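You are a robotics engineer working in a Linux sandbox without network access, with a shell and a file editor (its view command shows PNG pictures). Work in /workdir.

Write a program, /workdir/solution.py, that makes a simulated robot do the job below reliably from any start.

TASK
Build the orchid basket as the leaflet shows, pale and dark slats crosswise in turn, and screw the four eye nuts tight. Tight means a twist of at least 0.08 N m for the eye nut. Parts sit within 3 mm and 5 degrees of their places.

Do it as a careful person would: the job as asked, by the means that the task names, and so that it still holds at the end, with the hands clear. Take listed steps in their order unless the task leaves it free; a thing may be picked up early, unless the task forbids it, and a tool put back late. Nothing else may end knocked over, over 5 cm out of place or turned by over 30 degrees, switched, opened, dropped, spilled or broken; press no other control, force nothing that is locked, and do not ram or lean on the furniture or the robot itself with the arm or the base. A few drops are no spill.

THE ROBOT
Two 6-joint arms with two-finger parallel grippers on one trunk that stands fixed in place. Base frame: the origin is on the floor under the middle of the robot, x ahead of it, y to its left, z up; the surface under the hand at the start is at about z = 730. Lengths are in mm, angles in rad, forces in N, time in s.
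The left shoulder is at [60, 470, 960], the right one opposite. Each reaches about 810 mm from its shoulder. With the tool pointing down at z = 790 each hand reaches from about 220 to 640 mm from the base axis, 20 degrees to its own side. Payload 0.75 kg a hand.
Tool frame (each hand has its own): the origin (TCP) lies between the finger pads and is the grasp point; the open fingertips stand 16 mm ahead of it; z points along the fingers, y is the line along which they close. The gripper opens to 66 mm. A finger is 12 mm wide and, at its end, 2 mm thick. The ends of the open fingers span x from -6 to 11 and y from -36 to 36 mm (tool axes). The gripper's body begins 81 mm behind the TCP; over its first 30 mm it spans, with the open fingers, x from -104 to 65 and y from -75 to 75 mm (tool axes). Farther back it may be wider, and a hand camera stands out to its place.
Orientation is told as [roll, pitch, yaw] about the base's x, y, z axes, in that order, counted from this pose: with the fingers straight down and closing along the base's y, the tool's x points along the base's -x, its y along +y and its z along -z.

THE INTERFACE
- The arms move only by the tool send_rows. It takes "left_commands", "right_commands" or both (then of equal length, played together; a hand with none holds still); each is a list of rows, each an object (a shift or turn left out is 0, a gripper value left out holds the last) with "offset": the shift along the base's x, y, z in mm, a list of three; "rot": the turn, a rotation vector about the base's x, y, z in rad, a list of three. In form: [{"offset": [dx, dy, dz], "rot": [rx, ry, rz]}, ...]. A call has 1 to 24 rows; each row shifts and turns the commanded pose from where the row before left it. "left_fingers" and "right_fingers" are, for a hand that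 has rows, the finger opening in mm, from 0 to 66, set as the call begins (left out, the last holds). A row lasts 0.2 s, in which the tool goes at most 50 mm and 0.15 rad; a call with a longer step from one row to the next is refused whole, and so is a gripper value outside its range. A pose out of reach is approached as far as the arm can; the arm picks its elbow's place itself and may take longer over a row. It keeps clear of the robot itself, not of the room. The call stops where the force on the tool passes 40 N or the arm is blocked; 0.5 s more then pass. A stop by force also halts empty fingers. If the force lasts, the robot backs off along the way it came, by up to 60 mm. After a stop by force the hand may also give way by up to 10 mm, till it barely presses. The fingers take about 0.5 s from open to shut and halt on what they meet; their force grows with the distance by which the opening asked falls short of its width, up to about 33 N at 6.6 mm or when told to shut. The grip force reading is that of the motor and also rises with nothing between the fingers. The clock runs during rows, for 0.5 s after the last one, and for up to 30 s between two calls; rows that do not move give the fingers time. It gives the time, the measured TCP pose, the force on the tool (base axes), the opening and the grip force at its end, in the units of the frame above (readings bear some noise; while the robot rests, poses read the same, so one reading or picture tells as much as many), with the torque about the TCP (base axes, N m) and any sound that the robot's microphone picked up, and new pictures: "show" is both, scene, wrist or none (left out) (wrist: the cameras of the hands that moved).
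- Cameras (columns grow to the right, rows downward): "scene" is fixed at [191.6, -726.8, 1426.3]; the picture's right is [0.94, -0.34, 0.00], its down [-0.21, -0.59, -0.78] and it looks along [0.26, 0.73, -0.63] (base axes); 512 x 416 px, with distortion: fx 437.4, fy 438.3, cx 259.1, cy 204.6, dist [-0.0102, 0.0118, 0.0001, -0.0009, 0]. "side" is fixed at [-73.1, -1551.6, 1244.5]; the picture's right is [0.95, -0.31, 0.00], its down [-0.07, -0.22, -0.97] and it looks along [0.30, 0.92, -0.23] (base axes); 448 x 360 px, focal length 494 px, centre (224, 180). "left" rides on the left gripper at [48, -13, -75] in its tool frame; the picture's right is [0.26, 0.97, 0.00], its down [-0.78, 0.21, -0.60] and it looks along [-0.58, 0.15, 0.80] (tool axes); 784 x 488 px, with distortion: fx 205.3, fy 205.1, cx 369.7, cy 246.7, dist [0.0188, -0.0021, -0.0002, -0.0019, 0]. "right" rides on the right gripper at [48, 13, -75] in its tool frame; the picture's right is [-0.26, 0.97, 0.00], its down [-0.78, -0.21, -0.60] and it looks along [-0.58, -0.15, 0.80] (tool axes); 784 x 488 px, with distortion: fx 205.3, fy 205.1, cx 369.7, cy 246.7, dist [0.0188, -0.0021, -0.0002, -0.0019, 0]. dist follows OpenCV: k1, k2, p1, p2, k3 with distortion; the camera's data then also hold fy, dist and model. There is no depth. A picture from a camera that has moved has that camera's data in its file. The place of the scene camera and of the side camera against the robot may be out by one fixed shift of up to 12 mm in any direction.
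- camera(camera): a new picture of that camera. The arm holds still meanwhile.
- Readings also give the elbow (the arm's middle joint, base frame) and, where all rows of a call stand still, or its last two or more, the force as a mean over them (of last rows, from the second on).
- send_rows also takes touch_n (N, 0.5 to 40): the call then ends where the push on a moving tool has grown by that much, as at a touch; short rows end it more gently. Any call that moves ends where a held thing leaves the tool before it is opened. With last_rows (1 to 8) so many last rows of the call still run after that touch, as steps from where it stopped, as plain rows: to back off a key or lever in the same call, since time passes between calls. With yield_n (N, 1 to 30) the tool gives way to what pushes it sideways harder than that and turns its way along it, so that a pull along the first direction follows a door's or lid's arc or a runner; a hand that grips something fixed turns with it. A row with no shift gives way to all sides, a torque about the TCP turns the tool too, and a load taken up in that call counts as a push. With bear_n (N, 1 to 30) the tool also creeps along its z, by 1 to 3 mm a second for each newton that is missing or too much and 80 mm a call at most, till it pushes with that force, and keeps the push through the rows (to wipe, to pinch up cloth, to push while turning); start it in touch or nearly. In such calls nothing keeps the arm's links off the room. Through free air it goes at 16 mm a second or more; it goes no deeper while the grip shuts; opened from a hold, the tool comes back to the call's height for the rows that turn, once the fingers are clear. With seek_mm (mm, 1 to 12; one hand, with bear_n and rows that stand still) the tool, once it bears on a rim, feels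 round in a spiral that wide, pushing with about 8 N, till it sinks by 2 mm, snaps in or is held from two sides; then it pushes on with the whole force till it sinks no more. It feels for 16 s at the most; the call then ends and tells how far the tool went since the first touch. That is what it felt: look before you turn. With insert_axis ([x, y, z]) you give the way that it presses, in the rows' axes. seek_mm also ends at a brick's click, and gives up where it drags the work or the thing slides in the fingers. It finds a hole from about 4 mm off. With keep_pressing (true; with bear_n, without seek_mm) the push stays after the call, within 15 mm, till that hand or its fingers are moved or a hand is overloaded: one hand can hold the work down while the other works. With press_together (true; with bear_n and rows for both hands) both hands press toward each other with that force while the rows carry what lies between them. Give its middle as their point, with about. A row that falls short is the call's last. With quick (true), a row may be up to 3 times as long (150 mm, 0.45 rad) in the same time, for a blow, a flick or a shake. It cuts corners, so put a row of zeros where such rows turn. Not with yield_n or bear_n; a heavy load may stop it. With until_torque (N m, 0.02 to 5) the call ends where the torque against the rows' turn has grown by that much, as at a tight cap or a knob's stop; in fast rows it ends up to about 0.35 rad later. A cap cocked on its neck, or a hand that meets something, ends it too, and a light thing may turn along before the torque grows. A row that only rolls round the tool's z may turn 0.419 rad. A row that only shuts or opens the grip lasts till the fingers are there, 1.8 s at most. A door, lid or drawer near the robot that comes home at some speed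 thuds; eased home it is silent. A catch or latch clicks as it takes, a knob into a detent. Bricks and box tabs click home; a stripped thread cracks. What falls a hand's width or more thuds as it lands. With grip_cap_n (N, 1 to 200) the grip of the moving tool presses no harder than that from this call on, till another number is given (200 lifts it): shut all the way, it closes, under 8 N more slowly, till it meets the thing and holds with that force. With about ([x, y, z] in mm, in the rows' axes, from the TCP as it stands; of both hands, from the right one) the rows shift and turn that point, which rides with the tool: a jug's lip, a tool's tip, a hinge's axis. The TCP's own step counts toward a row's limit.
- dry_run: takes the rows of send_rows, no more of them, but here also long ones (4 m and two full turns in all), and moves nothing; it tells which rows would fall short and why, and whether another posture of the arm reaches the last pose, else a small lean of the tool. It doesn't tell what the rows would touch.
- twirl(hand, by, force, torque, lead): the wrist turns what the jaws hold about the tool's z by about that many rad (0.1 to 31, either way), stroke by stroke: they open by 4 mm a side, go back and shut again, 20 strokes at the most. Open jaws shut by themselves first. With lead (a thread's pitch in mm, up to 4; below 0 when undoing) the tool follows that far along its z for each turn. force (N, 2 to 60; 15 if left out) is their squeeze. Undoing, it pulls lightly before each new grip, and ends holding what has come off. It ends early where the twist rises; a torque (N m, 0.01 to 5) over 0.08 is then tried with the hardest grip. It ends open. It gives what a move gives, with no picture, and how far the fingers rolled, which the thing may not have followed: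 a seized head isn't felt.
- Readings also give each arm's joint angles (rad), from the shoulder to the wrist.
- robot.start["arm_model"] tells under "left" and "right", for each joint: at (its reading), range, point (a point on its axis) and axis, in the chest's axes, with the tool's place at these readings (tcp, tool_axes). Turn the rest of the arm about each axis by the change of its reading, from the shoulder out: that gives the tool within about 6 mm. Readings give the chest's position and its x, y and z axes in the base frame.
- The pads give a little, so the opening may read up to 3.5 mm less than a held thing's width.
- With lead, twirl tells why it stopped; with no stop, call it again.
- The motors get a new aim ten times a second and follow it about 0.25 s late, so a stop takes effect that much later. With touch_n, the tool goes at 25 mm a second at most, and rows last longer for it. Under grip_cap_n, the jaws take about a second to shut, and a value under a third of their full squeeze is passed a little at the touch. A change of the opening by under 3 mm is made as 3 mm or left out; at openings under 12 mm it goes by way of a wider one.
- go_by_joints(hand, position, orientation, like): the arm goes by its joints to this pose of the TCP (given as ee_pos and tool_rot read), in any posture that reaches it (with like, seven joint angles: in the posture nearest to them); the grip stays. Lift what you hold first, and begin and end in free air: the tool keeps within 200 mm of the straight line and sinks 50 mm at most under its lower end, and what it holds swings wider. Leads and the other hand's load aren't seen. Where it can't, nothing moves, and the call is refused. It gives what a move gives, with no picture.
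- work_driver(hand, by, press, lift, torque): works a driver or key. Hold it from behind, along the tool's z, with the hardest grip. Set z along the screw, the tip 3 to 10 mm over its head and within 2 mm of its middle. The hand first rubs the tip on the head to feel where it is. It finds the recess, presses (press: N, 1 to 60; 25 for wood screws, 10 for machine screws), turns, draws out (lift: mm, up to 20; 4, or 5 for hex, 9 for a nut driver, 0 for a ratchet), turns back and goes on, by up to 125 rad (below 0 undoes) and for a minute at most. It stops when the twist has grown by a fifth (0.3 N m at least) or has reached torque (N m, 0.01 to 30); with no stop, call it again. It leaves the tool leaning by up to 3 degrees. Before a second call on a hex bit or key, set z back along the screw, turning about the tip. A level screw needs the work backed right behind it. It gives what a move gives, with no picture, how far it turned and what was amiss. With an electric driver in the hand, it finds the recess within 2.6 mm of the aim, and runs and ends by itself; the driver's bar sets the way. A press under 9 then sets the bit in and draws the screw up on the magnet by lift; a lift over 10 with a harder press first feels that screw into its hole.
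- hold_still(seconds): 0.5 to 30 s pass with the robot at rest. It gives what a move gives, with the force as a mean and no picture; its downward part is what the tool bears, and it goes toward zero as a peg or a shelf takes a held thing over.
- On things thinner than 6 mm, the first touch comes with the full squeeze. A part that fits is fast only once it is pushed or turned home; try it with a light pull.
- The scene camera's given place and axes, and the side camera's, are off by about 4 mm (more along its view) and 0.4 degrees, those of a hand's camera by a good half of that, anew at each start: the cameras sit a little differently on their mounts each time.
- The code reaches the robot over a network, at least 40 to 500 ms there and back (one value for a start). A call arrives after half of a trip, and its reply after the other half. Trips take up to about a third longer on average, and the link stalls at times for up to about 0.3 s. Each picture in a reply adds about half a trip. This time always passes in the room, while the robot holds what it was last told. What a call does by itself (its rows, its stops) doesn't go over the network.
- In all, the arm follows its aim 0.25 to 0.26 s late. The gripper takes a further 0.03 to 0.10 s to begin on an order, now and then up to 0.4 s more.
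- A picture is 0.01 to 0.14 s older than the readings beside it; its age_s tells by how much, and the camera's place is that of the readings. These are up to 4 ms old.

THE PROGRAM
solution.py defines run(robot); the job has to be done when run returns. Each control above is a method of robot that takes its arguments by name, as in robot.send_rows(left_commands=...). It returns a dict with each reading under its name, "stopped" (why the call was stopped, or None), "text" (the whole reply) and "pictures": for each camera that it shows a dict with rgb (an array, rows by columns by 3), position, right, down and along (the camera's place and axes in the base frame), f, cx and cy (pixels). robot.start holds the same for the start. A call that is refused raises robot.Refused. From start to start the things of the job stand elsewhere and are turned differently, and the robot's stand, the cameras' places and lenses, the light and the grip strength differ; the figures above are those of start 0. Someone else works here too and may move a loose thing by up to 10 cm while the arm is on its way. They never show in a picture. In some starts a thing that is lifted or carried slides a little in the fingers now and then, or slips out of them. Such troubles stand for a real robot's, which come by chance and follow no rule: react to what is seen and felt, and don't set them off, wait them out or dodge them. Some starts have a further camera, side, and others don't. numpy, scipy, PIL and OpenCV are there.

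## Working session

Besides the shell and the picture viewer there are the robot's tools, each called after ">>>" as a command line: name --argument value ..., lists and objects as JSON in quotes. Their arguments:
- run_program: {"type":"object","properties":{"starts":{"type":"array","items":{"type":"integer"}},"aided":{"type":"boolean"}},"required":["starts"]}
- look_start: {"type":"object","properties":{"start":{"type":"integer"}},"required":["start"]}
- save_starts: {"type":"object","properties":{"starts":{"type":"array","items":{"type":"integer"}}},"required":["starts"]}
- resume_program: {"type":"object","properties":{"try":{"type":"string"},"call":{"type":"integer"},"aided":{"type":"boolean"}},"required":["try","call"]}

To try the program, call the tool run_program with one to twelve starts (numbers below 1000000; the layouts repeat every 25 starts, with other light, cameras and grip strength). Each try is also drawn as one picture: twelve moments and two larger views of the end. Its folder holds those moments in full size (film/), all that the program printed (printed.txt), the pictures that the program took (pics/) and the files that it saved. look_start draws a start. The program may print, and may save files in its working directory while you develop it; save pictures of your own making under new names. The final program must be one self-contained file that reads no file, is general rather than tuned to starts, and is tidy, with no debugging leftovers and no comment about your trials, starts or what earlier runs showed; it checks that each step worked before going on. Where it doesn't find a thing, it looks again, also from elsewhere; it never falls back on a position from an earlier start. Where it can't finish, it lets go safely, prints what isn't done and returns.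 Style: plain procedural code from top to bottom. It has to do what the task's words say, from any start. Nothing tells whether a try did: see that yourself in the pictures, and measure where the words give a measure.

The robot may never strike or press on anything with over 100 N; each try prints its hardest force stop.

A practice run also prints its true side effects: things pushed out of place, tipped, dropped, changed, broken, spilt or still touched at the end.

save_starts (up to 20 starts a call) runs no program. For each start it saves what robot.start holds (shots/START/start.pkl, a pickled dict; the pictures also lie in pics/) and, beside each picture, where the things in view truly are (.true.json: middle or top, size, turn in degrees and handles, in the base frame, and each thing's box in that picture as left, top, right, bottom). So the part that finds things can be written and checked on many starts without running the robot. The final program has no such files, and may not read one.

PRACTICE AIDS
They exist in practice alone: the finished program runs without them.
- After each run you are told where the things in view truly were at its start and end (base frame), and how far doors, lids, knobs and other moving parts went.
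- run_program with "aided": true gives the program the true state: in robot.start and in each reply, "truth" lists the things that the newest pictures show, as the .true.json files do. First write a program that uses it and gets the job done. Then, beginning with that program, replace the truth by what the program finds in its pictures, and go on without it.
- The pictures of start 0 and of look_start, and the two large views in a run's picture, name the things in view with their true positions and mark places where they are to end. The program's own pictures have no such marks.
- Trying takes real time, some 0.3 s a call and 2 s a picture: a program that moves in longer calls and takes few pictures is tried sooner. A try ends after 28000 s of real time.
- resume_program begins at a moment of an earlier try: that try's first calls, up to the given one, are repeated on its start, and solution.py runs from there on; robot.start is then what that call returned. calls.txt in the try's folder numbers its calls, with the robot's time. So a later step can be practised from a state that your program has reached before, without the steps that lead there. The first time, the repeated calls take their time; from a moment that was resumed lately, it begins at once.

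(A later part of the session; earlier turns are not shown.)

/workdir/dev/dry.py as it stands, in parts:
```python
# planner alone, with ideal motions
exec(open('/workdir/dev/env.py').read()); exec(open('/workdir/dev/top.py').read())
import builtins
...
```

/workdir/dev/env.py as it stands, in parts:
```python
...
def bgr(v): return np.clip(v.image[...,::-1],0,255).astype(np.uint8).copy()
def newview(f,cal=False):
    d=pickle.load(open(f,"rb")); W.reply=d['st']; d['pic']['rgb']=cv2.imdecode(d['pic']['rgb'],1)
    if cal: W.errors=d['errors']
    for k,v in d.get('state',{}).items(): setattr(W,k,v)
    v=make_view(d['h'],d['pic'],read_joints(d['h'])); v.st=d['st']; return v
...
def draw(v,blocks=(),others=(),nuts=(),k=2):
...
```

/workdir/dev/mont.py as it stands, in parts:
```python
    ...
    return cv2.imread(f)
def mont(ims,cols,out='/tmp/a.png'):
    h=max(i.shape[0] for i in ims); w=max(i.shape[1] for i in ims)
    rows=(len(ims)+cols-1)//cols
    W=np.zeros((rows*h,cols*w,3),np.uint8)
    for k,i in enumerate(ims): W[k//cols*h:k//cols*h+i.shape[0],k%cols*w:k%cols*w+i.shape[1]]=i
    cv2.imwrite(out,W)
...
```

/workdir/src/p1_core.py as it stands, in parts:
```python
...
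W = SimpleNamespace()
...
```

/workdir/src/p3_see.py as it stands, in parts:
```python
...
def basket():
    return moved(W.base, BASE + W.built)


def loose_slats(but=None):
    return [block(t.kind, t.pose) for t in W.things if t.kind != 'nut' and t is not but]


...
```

```bash
cd /workdir && grep -v "^  go\|settle\|^cal\|^pale\|^dark\|^nut \[" runs/016_start8/log.txt | sed 's/array//g; s/  */ /g' | awk '/== pick left base/{f=1} f' | cut -c1-170 | head -n 120
```

```text
== pick left base [490.84 25.76 739.04] lean 0 [ 69.88 74.13 104.84]
[v027 call 75 t=187 cpu=25]
sight base [490.92 25.72 739.67] [-0.04 -0.08 0.62 -1.32 1.43 0.15] 0.95
strange 0
closed [-0.05 0.04 0.59] [ 0.11 0.27 -0.08 -1.06 7.46 -3.38] (([ 1.5, -1.8, 7.6]), ([0.18, 0.3 , 0.03]), 4.3, 21.2)
== put [369.47 366.53 739. ] 1.57
[v028 call 82 t=201 cpu=25]
held base [ 0.5 2.18 -2.19 20.72 -12.08 0.51] 0.81 (([ 9.4, -2.2, -2.5]), ([0.23, 0.33, 0.01]), 4.3, 21.3)
strange 0
down [ 0.14 0.13 -0.02 -0.07 -2.2 0.04] (([0.5, 1.2, 4.7]), ([0.08, 0.29, 0. ]), 4.3, 21.0)
[v029 call 89 t=210 cpu=25]
sight base [367.79 366.14 739.04] [-0.39 1.68 0.04 -2.53 2.43 -2.47] 0.97
== pick left pale [360.44 -31.61 746.02] lean 0.0 [27. -0. 11.]
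[v030 call 91 t=219 cpu=26]
sight pale [361.01 -31.22 746.16] [ 0.33 -0.6 0.14 -2.34 2.12 -1.05] 1.0
strange 0
closed [ 0.21 0.15 -0.2 ] [ 0.08 -0.03 1.5 -1.39 2.09 -3.29] (([-6.1, 10.7, 3.9]), ([-0.24, -0.13, -0.03]), 14.9, 21.1)
== slat 0
[v031 call 100 t=234 cpu=26]
 fits [0.95 0.97]
held pale [-0.44 -0.75 1.52 -2.45 22.26 0.05] 0.95 (([0.3, 0.4, 2.7]), ([-0.01, 0. , 0. ]), 14.9, 20.8)
sight base [367.52 366.86 739.84] [0.72 0.28 0.8 4.52 4.98 1.88] 0.82
strange 0
[v032 call 111 t=246 cpu=26]
 fits [0.9 0.97]
held pale [ 0.75 -0.88 5.67 -5.03 26.08 0.76] 0.9 (([-2.5, 2.7, 21.4]), ([ 0.18, 0.43, -0.05]), 14.9, 21.2)
sight base [365.81 367.29 739.5 ] [ 0.43 1.71 -0.34 4.13 -4.58 -4.81] 0.68
gaps [-2.02 -0.21 -2.04 0.66] [2.96 0.74]
[v033 call 112 t=249 cpu=26]
 fits [0.96 1. ]
held pale [ 0.36 -0.54 5.98 -7.05 28.13 0.96] 0.96 (([ 8.1, -4.1, -4.6]), ([0.06, 0.26, 0.1 ]), 14.9, 20.8)
sight base [365.64 367.28 739.98] [-0.02 0.17 0.48 -1.79 5.1 1.32] 0.83
strange 0
[v034 call 117 t=254 cpu=26]
 fits [0.92 0.91]
held pale [ 0.75 -0.61 5.98 -8.71 30.5 0.89] 0.92 (([1.3, 1. , 5.5]), ([0.11, 0.15, 0.05]), 14.9, 21.1)
sight base [365.59 367.32 739.57] [ 0.04 0.05 -0.41 1.14 -7.56 -0.79] 0.69
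gaps [ 0.59 -0.62 0.59 -0.64] [-7.46 -7.81]
[v035 call 119 t=259 cpu=26]
seated [ 0.73 -0.44 0.52 0.72 -0.37 -0.9 ] 1.0
== pick left pale [544.54 152.83 746.18] lean 0.0 [-27. 0. 11.]
[v036 call 120 t=263 cpu=27]
sight pale [544.53 153.23 746.78] [ 0.05 0.41 0.61 -1.81 -2.53 -0.41] 1.0
strange 0
closed [ 0.18 -0.63 -0. ] [ 0.78 0.57 1.7 -4.36 -3.48 -5.29] (([ 3.9, -1.5, 4.9]), ([0.04, 0.33, 0.06]), 15.2, 21.2)
== slat 1
[v037 call 128 t=277 cpu=27]
 fits [0.97 1. ]
held pale [ 0.44 0.18 2.41 1.37 -13.68 -6.31] 0.97 (([-0.4, -0.7, 3.1]), ([-0.03, -0.02, 0.02]), 14.9, 20.8)
sight base [373.04 370.45 739.87] [ 3.19 -7.42 0.34 -5.06 1.19 53.27] 0.23
TROUBLE a part is not where it was 128
down [ 0.32 -0.11 -1.3 -2.3 -1.47 -5.22] (([ 1.7, -0.7, 7.5]), ([0.12, 0.45, 0.01]), 14.9, 20.9)
[v038 call 134 t=289 cpu=27]
[v039 call 137 t=300 cpu=27]
[v040 call 138 t=304 cpu=27]
[v041 call 139 t=308 cpu=27]
[v042 call 141 t=315 cpu=27]
[v043 call 143 t=323 cpu=27]
[v044 call 144 t=328 cpu=27]
[v045 call 145 t=331 cpu=27]
[v046 call 147 t=338 cpu=28]
[v047 call 148 t=342 cpu=28]
[v048 call 149 t=346 cpu=28]
[v049 call 151 t=352 cpu=28]
[v050 call 153 t=361 cpu=28]
[v051 call 154 t=366 cpu=28]
[v052 call 155 t=369 cpu=28]
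basket [np.float64(0.86), np.float64(0.59), np.float64(0.27), np.float64(0.29), np.float64(0.35), np.float64(0.35), np.float64(0.3), np.float64(0.38)]
== pick left pale [544.75 153.66 746.07] lean 0.0 [-27. 0. 11.]
[v053 call 157 t=390 cpu=42]
sight pale [544.53 153.84 746.7 ] [-0.19 0.21 0.63 -0.81 -2.86 -0.71] 1.0
strange 0
closed [ 0.08 -0.05 0. ] [-0.1 0.16 0.5 -3.3 -2.79 -6.63] (([ 1.5, -0.8, 8. ]), ([0.09, 0.39, 0.06]), 15.2, 20.8)
== slat 1
[v054 call 163 t=402 cpu=42]
 fits [0.88 1. ]
held pale [ 0.3 0.34 0.8 1.99 -7.84 -6.45] 0.88 (([ 0.5, -0.6, 3.8]), ([ 0.1 , 0.29, -0.01]), 14.9, 20.7)
sight base [374.51 359.09 739.58] [-0.03 -0.08 0.38 6.23 -8.35 -0.9 ] 0.7
strange 0
[v055 call 174 t=414 cpu=43]
 fits [0.89 0.91]
held pale [ -1.48 0.73 6.57 0.99 -10.68 -0.29] 0.89 (([-2.1, 2.3, 20.8]), ([ 0.16, 0.42, -0.08]), 14.9, 21.1)
sight base [371.38 358.45 739.04] [-0.47 3.15 -0.56 -0.92 1.42 15.18] 0.71
gaps [ 3.24 1.69 3.22 -0.4 ] [1.95 3.34]
[v056 call 175 t=416 cpu=43]
 fits [0.85 0.91]
held pale [ -1.01 0.44 7.04 1.23 -18.96 -0.94] 0.85 (([ 0.5, 0.6, -8.3]), ([-0.17, -0.24, 0.03]), 14.9, 21.6)
sight base [371.13 358.4 739.39] [-0.03 0.26 0.35 3.34 -7.26 0.57] 0.76
strange 0
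[v057 call 180 t=422 cpu=43]
 fits [0.86 0.81]
held pale [ -1.79 0.85 6.76 4.73 -32.44 -2.21] 0.86 (([1.7, 0.2, 9.5]), ([-0.02, 0.34, 0.05]), 14.9, 21.8)
sight base [371.08 358.39 739.39] [-0. 0.04 -0. -0.91 4.67 -0.14] 0.65
gaps [-0.67 0.24 -0.7 0.28] [-10. -7.15]
[v058 call 182 t=427 cpu=43]
seated [ 0.59 -0.21 0.69 0.57 -0.06 -1.41] 1.0
== pick left pale [567.29 347.22 746.49] lean 0.0 [-27. 0. 11.]
[v059 call 183 t=430 cpu=43]
sight pale [567.38 347.27 747.19] [ 0.09 0.04 0.7 0.93 -3.78 -1.66] 1.0
strange 0
closed [-0.29 0.54 0.05] [-0.22 -0.61 0.67 -4.09 -3.79 1.16] (([ 3.9, -1.2, 7.9]), ([0.07, 0.45, 0.05]), 14.9, 20.9)
== slat 2
[v060 call 191 t=442 cpu=43]
 fits [0.9 0.94]
held pale [-0.02 0.6 0.97 1.63 -7.85 0.63] 0.9 (([ 8.5, -4. , -0.9]), ([ 0.18, 0.19, -0.06]), 14.9, 20.9)
sight base [370.86 357.99 739.46] [-0.38 0.26 0.07 -7.17 -0.4 2.61] 0.82
strange 0
[v061 call 198 t=450 cpu=44]
 fits [0.94 0.91]
held pale [-0.67 1.05 2.7 5.98 -4.97 0.08] 0.94 (([-2.1, 2.2, 20.9]), ([0.28, 0.45, 0.04]), 15.2, 21.4)
sight base [371.55 358.36 739.08] [ 0.31 -0.72 -0.38 -3.45 2.33 1.79] 0.9
gaps [ 0.72 -0.75 0.71 -1.64] [-0.1 0.81]
[v062 call 199 t=452 cpu=44]
 fits [0.91 0.97]
held pale [-0.52 0.88 2.8 8.81 -6.97 1.57] 0.91 (([ 7.8, -5.6, -3.9]), ([-0.17, -0.12, 0.05]), 14.9, 20.9)
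sight base [371. 357.81 739.65] [-0.5 0.59 0.58 -2.9 -0.66 -2.61] 0.81
strange 0
[v063 call 204 t=458 cpu=44]
 fits [0.63 0.38 0.61 0.38 0.49 0.03 0.51 0.12 0.51 0. 0.72 0.5 0.52 0. 0.65 0.5 0.6 0.38 0.68 0.44 0.48 0.03 0.49 0. 0.73 0.5 0.52 0. 0.65 0.5 ]
held pale [ 4.4 1.03 4.22 -1. -73.38 3.08] 0.73 (([1.4, 0.2, 6.5]), ([0.14, 0.13, 0.03]), 14.9, 20.9)
```

```bash
cd /workdir && for s in 0 6 8; do echo "--- $s"; grep -E "^== slat|^gaps|^lowered|^seated|TROUBLE" runs/016_start$s/log.txt | sed 's/array//g; s/  */ /g; s/(\[.*//' | awk '/== slat/{printf "\n"} {printf "%s | ", $0}' | sed 's/== slat//; s/gaps/g/g; s/\([0-9]\.[0-9]\)[0-9]/\1/g' | cut -c1-260; done
```

```text
--- 0
TROUBLE something has been moved 38 | 
 0 | g [-2.6 1.6 -2.6 1.5] [1.8 0.6] | g [0.7 0.7 0.7 0.6] [-7.8 -7.7] | seated [ 0.7 0.8 0.1 0.7 0.4 -0.4] 1.0 | 
 1 | g [ 3.0 0.4 3.0 -1.0] [2.9 2.5] | g [-0.5 0.1 -0.5 -0.1] [-7.6 -7.8] | seated [ 0.6 0.3 -0.4 0.6 0.0 -0.0] 1.0 | 
 2 | g [ 0.1 -0.4 0.1 -0.4] [-10.7 -9.5] | lowered 27.0 [ 0.8 -0.9 1.6 -0.2 1.1 3.3 ] ( | seated [ 1.1 1.1 -2.6 1.1 0.4 -3.7] 0.8 | 
 3 | g [ 4.2 0.3 4.2 -2.4 ] [2.0 2.0] | g [0.2 0.2 0.2 0.5] [3.4 3.2] | g [ 0.6 -1.7 0.1 0.7] [-8.9 2.7] | g [ 1.5 0.6 1.5 -1.0] [2.4 0.3] | g [ 0.0 -1.9 0.0 -1.9] [ -8.7 -10.5] | lowered 41.0 [0.0 0.8 2.6 0.8 5.6 2.9 ] ( | seated [ 0.4 -0.2 3.0 0.3 -1.0 0.3] 
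 4 | g [ 0.3 -2.2 -0.5 -5.0] [-14.9 1.4] | g [-0.1 -0.1 -0.1 -0.3 ] [-10.8 -9.4] | lowered 19.0 [-0.4 0.8 0.3 -1.4 2.6 2.4] ( | seated [ 0.3 -0.4 1.5 0.3 0. 5.1] 0.6 | 
 5 | g [-0.3 0.0 -0.3 -0.5 ] [-9.1 -8.8] | lowered 15.0 [-0.3 -0.7 1.0 5.2 4.4 6.3] ( | seated [-0.7 1.3 1.8 -0.7 1.1 3.3] 0.6 | 
 6 | g [-0.0 1.5 -0.0 1.7] [-10.7 -11.0] | lowered 1.0 [-0.6 -0.1 0.3 -4.1 2.9 3.4] ( | seated [-0.4 0.4 -1.3 -0.4 -0.1 -3.2 ] 0.7 | 
 7 | g [1.2 0.7 1.2 0.5] [3.8 3.4] | g [ 4.5 1.7 4.4 -1.8] [3.3 3.2 ] | TROUBLE a part has slipped out 410 | 
 7 | g [-2.1 2.1 -2.2 -0.7] [1.5 4.0] | g [0.0 1.1 0.0 0.6] [-6.1 -5.9] | lowered 13.0 [ 0.4 0.0 1.1 1.7 -0.5 3.2] ( | seated [0.6 0.2 3.3 0.6 0.9 1.4] 0.8 | 
 8 | g [-0.1 0.8 -0.4 0.3] [ -8.1 -17.4] | lowered 1.0 [0.6 0.8 1.2 0.4 2.5 0.5] ( | seated [ 0.5 -0.7 0.2 0.5 -0.9 0.2] 0.7 | 
 9 | g [-0.0 0.0 -0.0 -0.1] [-10.6 -9.3] | lowered 1.0 [-0.1 -1.1 1.2 2.1 5.1 3.1] ( | seated [-0.2 1.2 0.6 -0.3 1.4 2.2 ] 0.6 | 
 10 | g [ 0.7 -1.3 0.7 -0.3] [-10.5 -9.6] | lowered 1.0 [ 0.0 -1.2 0.9 2.9 -3.1 -1.7] ( | seated [-0.0 1.0 -0.3 -0.0 1.2 -0.8 ] 0.8 | 
 11 | g [ 0.7 -0.0 0.7 -0.9] [-10.3 -9.0] | lowered 1.0 [-0.4 0.5 1.3 -1.7 1.0 4.1] ( | seated [-0. -0.2 -0.0 -0.0 -0.7 -1.8] 0.8 | TROUBLE the hand is held off its place 607 | TROUBLE the hand is held off its place 634 | 
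--- 6

 0 | g [-3.4 3.7 -3.4 1.7] [3.2 1.1] | g [-1.4 2.8 -1.4 1.3] [3.1 0.6] | g [-0.0 -0.1 -0.0 0.0] [-7.7 -8. ] | seated [ 0.2 -0.1 0.1 0.2 -0.1 -0.8] 1.0 | 
 1 | g [-0.2 0.9 -0.2 0. ] [-7.7 -8.5] | seated [-0.4 1.2 0.1 -0.4 0.3 0.2] 1.0 | 
 2 | g [ 2.2 -4.2 2.2 -4.6] [-0.9 0.2 ] | g [-0.1 -0.9 -0.1 -1.2] [-9.0 -8.4] | lowered 27.0 [ 0.4 -0.3 -0.4 -2.8 2.8 5.3] ( | seated [-0.0 1.3 0.8 -0.0 0.6 2.5 ] 0.8 | 
 3 | g [ 0.3 -0.5 0.3 -1.0] [-8.3 -9.2] | lowered 27.0 [ 0.5 0.2 2.2 -2.0 3.8 -1.4] ( | seated [ 0.9 -0.1 1.5 0.9 -0.2 0.9] 0.8 | 
 4 | g [-0.4 0.5 -0.4 0.3] [-10.8 -10.7] | lowered 13.0 [-0.7 0.9 0.4 -0.1 4.4 3.9] ( | seated [-0.9 -0.1 -0.5 -0.9 -0.4 2.0] 0.7 | 
 5 | g [0.0 0.2 0.0 0.3] [-10.9 -10.9] | lowered 13.0 [-0.0 -0.2 1.8 0.5 1.5 1.4] ( | seated [-0.2 0.3 -0.0 -0.2 0.1 3.6] 0.6 | 
 6 | g [-0.3 -0.9 -0.3 -0.9] [-10.1 -8.9] | lowered 1.0 [ 0.0 -0.5 0.8 -6.1 -1.3 2.7] ( | seated [-0.2 1.0 -0.3 -0.2 0.8 1.3 ] 0.8 | TROUBLE the hand met something 260 | 
 7 | g [0.2 1.0 0.2 0.4] [-9.4 -9.5] | lowered 1.0 [ 1. 1.3 0.2 -1.6 2.5 0.3] ( | seated [ 0.5 -0.7 0.0 0.5 -1.0 -0.0] 0.8 | 
 8 | g [-0.7 -0.6 -0.7 -0.5 ] [-10.7 -9.8] | lowered 1.0 [-0.9 -0.4 0.2 4.6 -0.0 0.4] ( | seated [-1. 0.2 -2.0 -1.0 0.3 1.0] 0.6 | 
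 9 | g [ 0.7 -0.0 0.7 1.0] [-10.3 -11.2] | lowered 1.0 [-0.4 0.7 0.6 0.4 2.9 -2.7] ( | seated [-0.6 -1.4 -1.0 -0.7 -0.6 2.8] 0.6 | 
 10 | g [-0.1 -0.5 -0.1 -0.6] [-9.8 -9.2] | lowered 1.0 [ 1.0 -0.2 -0.2 1.1 1.0 2.7] ( | seated [ 0.3 0.8 -0.8 0.3 0.3 -0.0] 0.8 | 
 11 | g [-0.2 -0.3 -0.2 -0.4 ] [ -9.9 -10.5] | lowered 1.0 [ 0.4 -0.3 0.6 0.3 3.7 2.5] ( | seated [0.1 0.8 0.2 0.1 0.7 1.1 ] 0.8 | TROUBLE the fingers have missed a part 442 | 
 12 | g [-0.2 0.0 -0.2 0.4] [-10.5 -10.2] | lowered 1.0 [ 0.0 -0.1 -0.0 -3.9 1.2 -3.1] ( | seated [-0.2 -0.4 0.5 -0.2 -0.0 1.1] 0.8 | 
 13 | g [0.0 0.0 0.0 0.2] [-10.6 -11.4] | lowered 1.0 [-0.0 0.6 0.6 5.5 4.1 -0.2] ( | seated [-0.3 -0.6 -0.3 -0.4 -0.5 1.9] 0.6 | 
 14 | g [-0.1 0.0 -0.1 -0.0] [-10.0 -9.4] | lowered 1.0 [ 0.9 -0.5 0.3 -2.1 -0.9 0.9] ( | seated [-0.0 0.6 0.3 -0.0 0.7 1.5] 0.9 | 
 15 | g [-0.8 -0.2 -0.8 0.2] [-11.4 -10.7] | lowered 1.0 [ 0.1 0.0 0.9 -2. 1.1 -2.6] ( | seated [-0.2 -0.4 -0.0 -0.2 0.3 1.2] 0.9 | TROUBLE the fingers have missed a part 633 | TROUBLE the fingers have missed a part 679 | 
--- 8

 0 | g [-2.0 -0.2 -2.0 0.6] [2.9 0.7] | g [ 0.5 -0.6 0.5 -0.6] [-7.4 -7.8] | seated [ 0.7 -0.4 0.5 0.7 -0.3 -0.9 ] 1.0 | 
 1 | TROUBLE a part is not where it was 128 | 
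 1 | g [ 3.2 1.6 3.2 -0.4 ] [1.9 3.3] | g [-0.6 0.2 -0.7 0.2] [-10. -7.1] | seated [ 0.5 -0.2 0.6 0.5 -0.0 -1.4] 1.0 | 
 2 | g [ 0.7 -0.7 0.7 -1.6] [-0.1 0.8] | g [ 5.2 0.8 4.8 -0.8] [-11.9 -1.6] | g [-0.6 0.9 -0.6 0.3] [-11.2 -9.6] | lowered 27.0 [ 0.8 0.6 0.2 4.4 2.1 -0.9] ( | seated [ 0.3 -0.4 0.7 0.3 0.0 3.2] 0.8 | 
 3 | g [0.4 1.0 0.4 0.6] [-9.9 -8.9] | lowered 27.0 [ 0.7 -0.0 1.4 -3.8 2.1 -2.1] ( | seated [ 0.9 0.0 0.7 0.9 0.2 -0.9] 0.8 | 
 4 | g [0.4 0.7 0.4 0.4] [ -9.7 -10.7] | lowered 13.0 [ 0.2 0.2 0.5 -2.6 -2.4 1.4] ( | seated [-0.0 0.1 -0. -0.0 0.4 2.4] 0.5 | 
 5 | g [-0.3 0.0 -0.3 0.3] [-10.0 -9.3] | lowered 13.0 [ 1.2 -1.4 1.5 8.1 5.2 -0.4] ( | seated [ 1.6 1.2 0.0 1.5 0.7 -0.3] 0.5 | 
 6 | g [0.7 0.1 0.7 0.1] [-9.6 -9.1 ] | lowered 1.0 [ 0.5 0.1 0.5 0.7 0.8 -3.4] ( | seated [ 0.4 -0.5 1.3 0.4 0.1 0.5] 0.8 | 
 7 | g [ 0.6 0.5 0.6 -1.1] [-3.1 -0.1] | g [-1.1 0.7 -1.1 0.7] [-10.2 -10.2] | lowered 3.0 [ 1.0 0.4 1.3 -5.9 5.6 -1.8] ( | seated [ 1.1 -0.5 0.1 1.1 -0.2 -1.1] 0.8 | 
 8 | g [-0.1 0.1 -0.1 -0.1] [-9.9 -9.7] | lowered 1.0 [-0.3 1.0 0.9 -0.2 1.1 0.9] ( | seated [-0.0 -0.7 -1.0 -0.1 -0.8 0.4] 0.6 | 
 9 | g [-0.2 0.6 -0.3 -0.0] [-11.0 -9.7] | lowered 1.0 [-0.1 0.1 0.8 1.6 1.4 -1.1] ( | seated [-0.2 -0.0 -1.0 -0.2 0.2 0.1] 0.6 | 
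 10 | g [-0.0 0.1 -0.0 0.0] [-10.0 -9.6 ] | lowered 1.0 [ 0.2 -0.4 0.7 -3.8 0.2 2.9] ( | seated [0.4 0.7 0.5 0.4 0.3 0.4] 0.8 | 
 11 | g [ 0.3 -0.7 -0.4 0.6] [ -1.3 -16.5] | TROUBLE a part is not where it was 465 | 
 11 | g [-0.2 -0.5 -0.2 -1.0] [-9.8 -9.4] | lowered 1.0 [-0.4 -0.4 1.3 -3.7 3.0 3.1] ( | seated [-0.2 0.1 -2.0 -0.2 0.1 -0.3] 0.8 | 
 12 | g [-0.2 -0.1 -0.2 -0.8 ] [-10.3 -10.8 ] | lowered 1.0 [-0.5 0.2 -0.7 0.8 1.5 2.7 ] ( | seated [-0.5 -0.1 -1.4 -0.5 0.1 -0.6] 0.8 | 
 13 | g [-0.3 -0.7 -0.3 -0.6] [-10.7 -10.2] | lowered 1.0 [-0.7 -0.7 -0.1 2.1 -0.1 1.1] ( | seated [-0.6 0.8 0.8 -0.6 0.9 1.7] 0.6 | 
 14 | g [-0.7 -0.1 -0.7 -0. ] [-10.2 -10.0] | lowered 1.0 [-0.0 -0.5 -0.9 -3.8 -1.3 -1.3] ( | seated [0.6 0.5 0.1 0.6 0.2 0.0] 0.8 | 
 15 | g [-0.3 0.1 -0.3 -0.3] [ -9.8 -10.1] | lowered 1.0 [ 0.3 -0.0 1.8 -6.5 1.5 2.4] ( | seated [ 0.3 0.0 -1.1 0.3 -0.7 -2.1] 0.8 | TROUBLE the fingers have missed a part 700 | TROUBLE no part of the kind needed can be taken 893 | 
```

```bash
cd /workdir && cat dev/mont.py; cat > dev/show.py <<'EOF'
# python3 dev/show.py RUN n n n ... : montage of kept views with the model drawn in
exec(open('/workdir/dev/env.py').read())
args=sys.argv[2:]; crop=None; plain='plain' in args; cols=2
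for a in args:
    if ',' in a: crop=list(map(int,a.split(',')))
    if a.startswith('c'): cols=int(a[1:])
ims=[]
for n in [a for a in args if a.isdigit()]:
    v=newview('/workdir/runs/%s/v%03d.pkl'%(sys.argv[1],int(n)),True); k=2 if crop else 1
    im=draw(v,() if plain else basket()+loose_slats(),(),() if plain else [t.pose for t in W.things if t.kind=='nut'],k) if hasattr(W,'base') else bgr(v)
    if crop: im=im[2*crop[1]:2*crop[3],2*crop[0]:2*crop[2]].copy()
    cv2.putText(im,n,(5,20),0,0.6,(0,0,255),2); ims.append(im)
cv2.imwrite('/tmp/a.png',np.vstack([np.hstack((ims+[ims[0]*0]*5)[i:i+cols]) for i in range(0,len(ims),cols)]))
EOF
python3 dev/show.py 016_start8 31 32 35 37
```

```text
import sys,pickle,numpy as np,cv2
def load(f):
    if f.endswith('.pkl'): return pickle.load(open(f,'rb'))['pic']['rgb'][...,::-1].copy()
    return cv2.imread(f)
def mont(ims,cols,out='/tmp/a.png'):
    h=max(i.shape[0] for i in ims); w=max(i.shape[1] for i in ims)
    rows=(len(ims)+cols-1)//cols
    W=np.zeros((rows*h,cols*w,3),np.uint8)
    for k,i in enumerate(ims): W[k//cols*h:k//cols*h+i.shape[0],k%cols*w:k%cols*w+i.shape[1]]=i
    cv2.imwrite(out,W)
if __name__=='__main__':
    out,cols=sys.argv[1],int(sys.argv[2])
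    ims=[]
    for f in sys.argv[3:]:
        i=load(f); cv2.putText(i,f.split('/')[-1],(5,20),0,0.6,(0,0,255),2); ims.append(i)
    mont(ims,cols,out)
```

View /tmp/a.png

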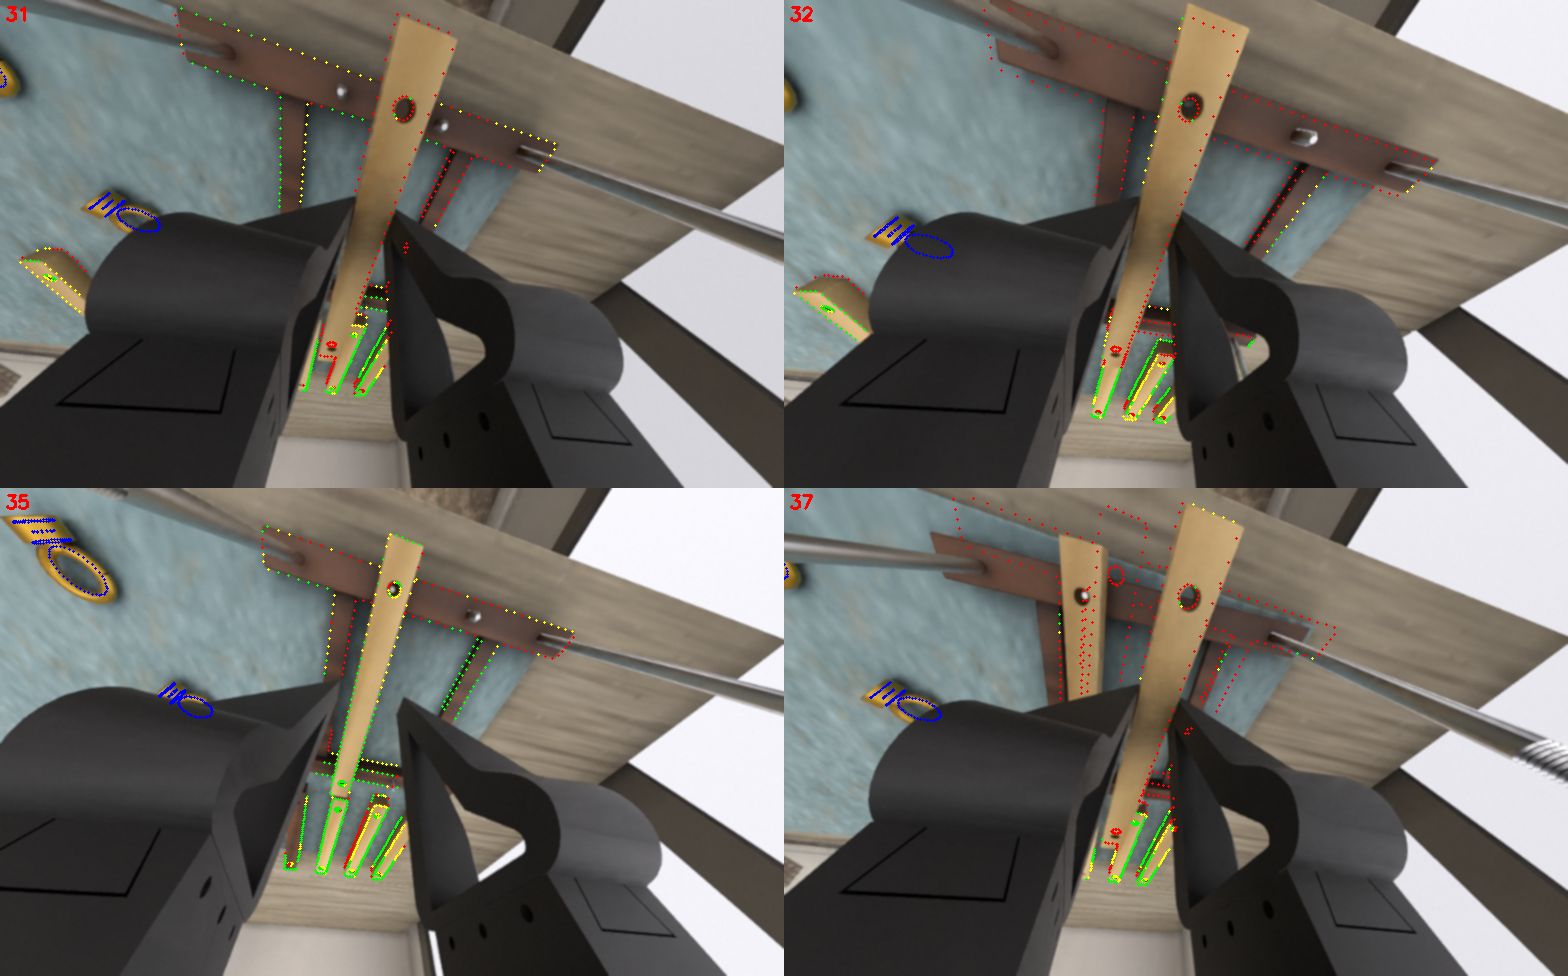

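```bash
cd /workdir && sed 's/array//g; s/  */ /g' runs/016_start8/log.txt | awk '/v030/{f=1} /v038/{f=0} f' | grep -v "fits\|strange" | cut -c1-150;  sed 's/array//g; s/  */ /g' runs/016_start0/log.txt | awk '/== slat 3/{f=1} /== slat 5/{f=0} f' | grep -v "fits\|strange" | cut -c1-150
```

```text
[v030 call 91 t=219 cpu=26]
sight pale [361.01 -31.22 746.16] [ 0.33 -0.6 0.14 -2.34 2.12 -1.05] 1.0
 settle [ 2.28 -2.2 8.27] [ 2.91 -15.39 1.16 -4.66 -3.25 9.07]
 settle [ 0.26 -0.2 -0.21] [-0.28 1.92 -3.12 1.45 1.57 -5.23]
closed [ 0.21 0.15 -0.2 ] [ 0.08 -0.03 1.5 -1.39 2.09 -3.29] (([-6.1, 10.7, 3.9]), ([-0.24, -0.13, -0.03]), 14.9, 21.1)
 go left [358.4 -4.32 807.1 ] [-1.02 0.89 1. 0.03 1.23 0.45] [ 0.06 -1.85 2.91]
== slat 0
 go left [340.62 364.47 802.97] [-0.37 0.19 2.32 0.03 0.62 -0.36] [-1.99 1.26 -2.34]
[v031 call 100 t=234 cpu=26]
held pale [-0.44 -0.75 1.52 -2.45 22.26 0.05] 0.95 (([0.3, 0.4, 2.7]), ([-0.01, 0. , 0. ]), 14.9, 20.8)
sight base [367.52 366.86 739.84] [0.72 0.28 0.8 4.52 4.98 1.88] 0.82
 settle [-0.98 0.7 -3.37 -0.97 0.7 -1.97] [ 1.2 9.95 -3.43 -0.75 3.94 1.76]
 settle [-0.8 0.19 -0.34 -0.8 0.03 -0.37] [-0.73 -0.59 3.29 -0.44 -3.01 -1.44]
 settle [-0.58 0.02 -0.03 -0.58 -0.15 -0.06] [ 1.05 -1.54 3.25 -5.43 -3.17 4.49]
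 settle [ 0.13 0.54 -0.83 0.13 0.39 -0.42] [-0.12 3.47 -2.96 4.1 3.51 -4.61]
[v032 call 111 t=246 cpu=26]
held pale [ 0.75 -0.88 5.67 -5.03 26.08 0.76] 0.9 (([-2.5, 2.7, 21.4]), ([ 0.18, 0.43, -0.05]), 14.9, 21.2)
sight base [365.81 367.29 739.5 ] [ 0.43 1.71 -0.34 4.13 -4.58 -4.81] 0.68
gaps [-2.02 -0.21 -2.04 0.66] [2.96 0.74]
 go left [339.18 365.73 803.66] [-0.36 0.18 2.32 0.02 0.63 -0.35] [ 1.3 -0.38 0.98]
[v033 call 112 t=249 cpu=26]
held pale [ 0.36 -0.54 5.98 -7.05 28.13 0.96] 0.96 (([ 8.1, -4.1, -4.6]), ([0.06, 0.26, 0.1 ]), 14.9, 20.8)
sight base [365.64 367.28 739.98] [-0.02 0.17 0.48 -1.79 5.1 1.32] 0.83
 settle [ 0.15 0.15 -0.24 0.15 0.36 -0.03] [-0.18 1.44 -1.98 3.45 2.86 -1.7 ]
[v034 call 117 t=254 cpu=26]
held pale [ 0.75 -0.61 5.98 -8.71 30.5 0.89] 0.92 (([1.3, 1. , 5.5]), ([0.11, 0.15, 0.05]), 14.9, 21.1)
sight base [365.59 367.32 739.57] [ 0.04 0.05 -0.41 1.14 -7.56 -0.79] 0.69
gaps [ 0.59 -0.62 0.59 -0.64] [-7.46 -7.81]
 go left [339.02 343.66 816.64] [-0.42 0.18 2.26 -0. 0.72 -0.39] [ 1.18 -0.75 1.19]
[v035 call 119 t=259 cpu=26]
seated [ 0.73 -0.44 0.52 0.72 -0.37 -0.9 ] 1.0
== pick left pale [544.54 152.83 746.18] lean 0.0 [-27. 0. 11.]
 go left [517.79 149.07 807.15] [-0.62 0.88 1.02 0.03 1.22 -0.77] [1.12 0.13 3.42]
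[v036 call 120 t=263 cpu=27]
sight pale [544.53 153.23 746.78] [ 0.05 0.41 0.61 -1.81 -2.53 -0.41] 1.0
 settle [ 1.46 -1.27 5.19] [-1.01 -8.62 -1.39 1.95 0.45 -0.76]
 settle [0.48 0.02 0.61] [-0.3 -1.39 0.65 2.42 -1.54 -8.5 ]
closed [ 0.18 -0.63 -0. ] [ 0.78 0.57 1.7 -4.36 -3.48 -5.29] (([ 3.9, -1.5, 4.9]), ([0.04, 0.33, 0.06]), 15.2, 21.2)
 go left [517.75 149.5 807.69] [-0.62 0.88 1.03 0.03 1.22 -0.76] [-0.92 -0.92 -0.26]
== slat 1
 go left [338.96 369.58 803.71] [-0.35 0.18 2.32 0.02 0.63 -0.35] [-1.35 0.44 -1.76]
[v037 call 128 t=277 cpu=27]
held pale [ 0.44 0.18 2.41 1.37 -13.68 -6.31] 0.97 (([-0.4, -0.7, 3.1]), ([-0.03, -0.02, 0.02]), 14.9, 20.8)
sight base [373.04 370.45 739.87] [ 3.19 -7.42 0.34 -5.06 1.19 53.27] 0.23
TROUBLE a part is not where it was 128
 go left [517.75 149.5 807.69] [-0.62 0.88 1.03 0.03 1.22 -0.76] [0.19 0.1 2.68]
 settle [ 0.19 -0.19 -0.08] [-0.91 1.57 -2.78 2.54 1.7 -6.41]
down [ 0.32 -0.11 -1.3 -2.3 -1.47 -5.22] (([ 1.7, -0.7, 7.5]), ([0.12, 0.45, 0.01]), 14.9, 20.9)
 go left [517.45 149.36 805.79] [-0.62 0.88 1.03 0.03 1.21 -0.77] [-0.03 -0.46 2.01]
== slat 3
 go left [333.85 427.47 901.13] [-0.14 -0.12 2.27 -0.05 0.99 -0.15] [2.31 0.23 2.66]
[v065 call 232 t=487 cpu=47]
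held pale [ 0.43 0.42 1.45 0.55 -7.53 0.61] 0.92 (([10.1, -3. , -1.3]), ([ 0.07, 0.16, -0.01]), 14.7, 33.3)
sight base [361.56 375.38 740.05] [-0.15 0.7 -0.93 7.5 -1.15 -7.21] 0.8
 settle [-1.27 -0.4 -2.39 -1.28 -0.57 -3.83] [ 1.8 9.36 1.28 -5.88 -0.83 6.61]
 settle [ 0.24 0.81 -0.2 0.25 0.63 -0.19] [ 1.8 1.08 -0.38 1.56 -0.57 2.1 ]
 settle [-0.22 -0.58 -0.09 -0.22 -0.47 -0.51] [-2.77 1.9 -1.3 1.2 2.27 -4.37]
 settle [-0.37 0.55 -0.12 -0.36 0.64 0.62] [-0.87 -4.65 4.9 4.45 -5.15 -4.16]
 settle [-0.72 -1.01 0.45 -0.71 -1.46 0.16] [ 0.25 -1.67 0.54 -7.28 2.83 7.72]
 settle [-0. -0.2 0.06 -0.01 -0.09 -0.21] [-0.62 1.31 -1.44 0.1 2.01 -1.55]
[v066 call 247 t=503 cpu=47]
held pale [-0.35 0.53 2.91 1.44 5.35 -1.04] 0.91 (([-4.2, 1.5, 26.7]), ([-0.04, 0.42, -0.02]), 14.7, 32.8)
sight base [360.45 375.05 738.49] [-0.29 1.1 -1.57 -3.21 9.79 17.27] 0.81
gaps [ 4.27 0.38 4.25 -2.4 ] [2.07 2.05]
 go left [332.2 428.07 898.31] [-0.13 -0.12 2.28 -0.06 0.98 -0.15] [-0.06 1.73 2.04]
[v067 call 248 t=506 cpu=47]
held pale [-0.13 0.58 3.52 0.51 1.82 -2.16] 0.91 (([-2.4, 1.5, -6.3]), ([ 0.07, -0.25, -0.03]), 14.7, 33.2)
sight base [360.34 374.89 738.89] [-0.16 0.12 0.39 0.1 7.39 1.09] 0.83
 settle [ 0.47 0.79 -0.06 0.45 1.17 0.11] [ 1.04 0.54 -0.66 3.82 -0.99 -4. ]
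 settle [ 0.02 -0.32 -0.18 0.04 -1.22 -0.6 ] [-4.24 2.97 -2.18 3.46 2.29 -0.22]
 settle [-0.1 -0.22 -0.11 -0.1 -0.41 -0.23] [ 2.2 0.53 0.11 -5.4 0.13 6.91]
[v068 call 257 t=515 cpu=47]
held pale [-2.61 0.63 8.94 -5.42 16.08 2.2 ] 0.85 (([-3.2, 2.4, 21.8]), ([-0.03, 0.38, -0.02]), 15.0, 33.2)
sight base [360.56 374.58 737.9 ] [-0.29 -0.22 -0.99 -1.63 -1.15 -0.89] 0.83
gaps [0.29 0.22 0.29 0.57] [3.49 3.22]
 go left [332.02 428.58 897.34] [-0.13 -0.12 2.28 -0.07 0.97 -0.14] [ 1. -0.62 2.58]
[v069 call 258 t=518 cpu=47]
held pale [ -2.26 0.89 9.25 -10.88 8.26 -0.23] 0.85 (([-0.4, 1.1, -7.8]), ([ 0.04, -0.23, -0.06]), 14.7, 33.6)
sight base [360.25 374.54 738.59] [-0.05 0.31 0.69 4.16 -1.54 -1.92] 0.81
 settle [-0.15 0.01 -0.01 -0.16 0.26 -0.11] [ 0.01 0.06 0.12 0.48 0.49 -2.1 ]
[v070 call 263 t=523 cpu=48]
held pale [ -3.55 1.51 14.39 -13.4 -72.29 6.24] 0.72 (([1.7, 0. , 5.5]), ([-0.01, 0.09, 0. ]), 13.8, 33.1)
sight base [359.76 375.6 738.29] [ 1.08 0.46 -0.27 -4.78 -1.14 -9.28] 0.82
gaps [ 0.62 -1.72 0.12 0.71] [-8.91 2.76]
 go left [331.68 429.48 897.85] [-0.13 -0.12 2.28 -0.06 0.98 -0.13] [1.17 0.01 3. ]
[v071 call 264 t=526 cpu=48]
held pale [ -3.6 1.24 14.01 -13.75 -82.29 5.23] 0.7 (([10.5, -0.1, -1.2]), ([ 0.03, 0.23, -0.06]), 13.8, 33.2)
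sight base [357.7 376.99 738.59] [ 1.43 2.03 0.34 3.2 -0.26 16.52] 0.81
 settle [ 0.44 0.24 -0.18 0.44 0.23 -0.18] [ 1.95 1.56 -1.18 -1.72 -0.48 3.15]
 settle [ 0.05 0.01 0.17 0.06 -0.01 0.61] [ 0.98 -2.58 1.62 -1.52 -2.19 2.12]
[v072 call 271 t=534 cpu=48]
held pale [ -4.24 1.49 18.27 -18.21 -60.8 2.66] 0.67 (([-2.7, 2.6, 20.2]), ([-0.06, 0.43, -0.06]), 12.5, 33.0)
sight base [357.72 377.31 738.26] [ 0.33 -0.04 -0.32 -4.91 -0.77 6.09] 0.82
gaps [ 1.54 0.67 1.52 -1.02] [2.41 0.32]
 go left [328.27 430.37 897.85] [-0.13 -0.13 2.29 -0.06 0.97 -0.15] [-0.94 -0.03 2.22]
[v073 call 272 t=537 cpu=49]
held pale [ -4.14 1.49 18.21 -21.5 -62.12 3.51] 0.75 (([10.6, -0.7, -2.2]), ([ 0.07, -0.04, -0.07]), 12.5, 32.7)
sight base [357.53 377.13 738.55] [-0.18 0.19 0.29 4.33 1.05 -0.04] 0.8
 settle [-0.53 -0.31 0.3 -0.56 0.33 0.15] [-0.52 -1.51 0.83 -0.03 1.66 -5. ]
 settle [ 0.51 -0.37 -0.12 0.51 -0.19 0.45] [-2.96 -0.94 0.66 3.13 -3.5 -6.24]
 settle [-0.17 -0.02 0.18 -0.16 -0.33 -0.29] [ 2.91 1.21 -1.46 -5.7 3.16 8.83]
[v074 call 281 t=547 cpu=49]
held pale [ -4.11 1.29 18.32 -27.03 -57.37 4.81] 0.7 (([ 2.5, -0.7, 4.3]), ([ 0.01, 0.23, -0.01]), 12.5, 33.0)
sight base [357.12 378.98 738.27] [ 1.87 0.33 -0.23 -4.04 -2.05 -2.29] 0.8
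gaps [ 0.08 -1.97 0.07 -1.93] [ -8.76 -10.52]
 go left [330.2 450.31 792.81] [-0.07 0.19 2.37 -0.04 0.64 -0.1 ] [-0.25 0.87 -2.6 ]
lowered 41.0 [0.06 0.88 2.61 0.86 5.65 2.9 ] (([2.3, 0. , 4.1]), ([-0.01, 0.21, 0.05]), 12.5, 32.7)
 go left [329.96 451.19 840.21] [-0.06 0.05 2.33 -0.04 0.83 -0.09] [1. 0.71 2.33]
[v075 call 284 t=554 cpu=50]
seated [ 0.4 -0.27 3.05 0.37 -1.09 0.39] 0.83
== pick left dark [318.34 33.05 745.7 ] lean 0.0 [27. -0. 11.]
 go left [318. 60.05 806.69] [-1.01 0.64 1.48 -0.03 1.02 0.55] [ 0.16 -2.25 0.34]
[v076 call 285 t=559 cpu=50]
sight dark [318.64 33.23 746.05] [ 0.18 -0.3 0.35 6.18 -0.97 -1.4 ] 0.99
 settle [ 1.6 -1.17 4.69] [ 3.18 -9.68 -0.01 -4.96 -0.35 6.59]
 settle [-0.15 0.09 0.64] [-2.21 -1.34 0.03 6.03 1.98 -3.24]
closed [-0.56 1. -0.27] [-0.24 -0.61 0.67 -3.23 2.8 3.42] (([ 2.3, -3.7, 7.4]), ([ 0.38, 0.17, -0.05]), 14.7, 32.9)
 go left [318.41 60.23 807.07] [-1.01 0.64 1.48 -0.03 1.02 0.56] [-0.2 -1.66 1.73]
== slat 4
 go left [405.77 412.34 898.49] [-0.15 0.1 2. -0.06 1.03 1.39] [ 0.66 -0.92 4.5 ]
[v077 call 294 t=574 cpu=50]
held dark [ 0.36 -0.06 0.27 -1.68 14.38 2.52] 0.84 (([ 6.2, -2.4, -1. ]), ([ 0.08, 0.19, -0.03]), 14.7, 33.3)
sight base [356.35 379.76 737.27] [ 0.84 0.74 -0.98 0.43 -7.16 -2.38] 0.7
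 settle [-1.33 -0.07 -2.42 -0.55 -0.02 -1.63] [-3.41 3.06 2.91 6. -3.05 -1.21]
 settle [-0.3 -0.28 -0.04 -0.09 -0.27 -0.25] [ 0.06 -0.22 1.11 -1.67 -1.25 2.36]
[v078 call 301 t=582 cpu=50]
held dark [ 0.61 -0.49 -3.7 0.5 -110.12 2.58] 0.7 (([-2.1, 1.8, 16.6]), ([ 0. , 0.33, -0.01]), 14.7, 33.1)
sight base [353.93 379.74 737.95] [ 0.07 2.42 0.68 9.77 -6.49 19.71] 0.71
gaps [ 0.37 -2.25 -0.59 -5.07] [-14.95 1.48]
 go left [403.8 411.83 898.05] [-0.16 0.11 2. -0.05 1.04 1.36] [ 2.03 -0.95 3.61]
[v079 call 302 t=586 cpu=51]
held dark [ 1.01 0. -4.55 -1.94 -148.04 2.34] 0.88 (([11. , 0.1, -1. ]), ([-0.02, 0.26, 0.02]), 14.7, 33.0)
sight base [352.32 380.42 737.05] [ 0.79 1.56 -0.9 -2.31 -0.24 -5.68] 0.74
 settle [ 0.04 0.08 0.02 -0.07 0.06 -0.69] [ 3.42 3.41 -2.37 -6.07 3.93 5.48]
[v080 call 307 t=592 cpu=51]
held dark [ 0.69 -0.72 -4.47 -2.56 -145.61 1.46] 0.87 (([ 1.6, -0.4, 4. ]), ([ 0.04, 0.23, -0.05]), 14.7, 33.3)
sight base [352.39 380.17 736.92] [-0.25 -0.06 -0.14 -0.79 6.35 0.18] 0.71
gaps [-0.12 -0.15 -0.13 -0.3 ] [-10.83 -9.49]
 go left [422.47 414.1 800.97] [-0.06 0.36 2.05 -0.27 0.74 1.64] [ 0.9 -0.44 -0.23]
lowered 19.0 [-0.44 0.88 0.3 -1.4 2.67 2.42] (([ 2.5, -0.9, 3.8]), ([ 0.01, 0.22, -0.08]), 14.7, 33.1)
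 go left [423.37 413.66 850.74] [-0.07 0.24 2.01 -0.24 0.89 1.59] [0.21 1.1 3.34]
[v081 call 310 t=598 cpu=51]
seated [ 0.37 -0.48 1.5 0.32 0. 5.14] 0.66
== pick left dark [523.03 224.67 746.13] lean 0.0 [-27. 0. 11.]
 go left [496.06 224.34 807.19] [-0.51 0.69 1.39 -0.03 1.06 -0.52] [ 0.5 -1.64 2.17]
[v082 call 312 t=607 cpu=51]
sight dark [523.29 224.51 745.86] [ 0.26 -0.17 -0.27 -3.14 1.65 -2.03] 0.97
 settle [ 1.1 -0.13 3.25] [ 2.64 -4.76 -3.4 -5.36 5.47 5.91]
 settle [ 0.18 0.13 -0.64] [-0.13 1.87 -1.24 1.69 -0.04 -3.4 ]
closed [-0.47 -0.33 -0.8 ] [ 0.46 0.36 1.7 -6.96 0.09 -1.43] (([-0.7, 1. , 6.1]), ([-0.03, 0.15, 0.03]), 14.7, 32.5)
 go left [496.33 224.27 806.96] [-0.51 0.69 1.39 -0.03 1.06 -0.52] [ 0.39 -1.41 -0.35]
```

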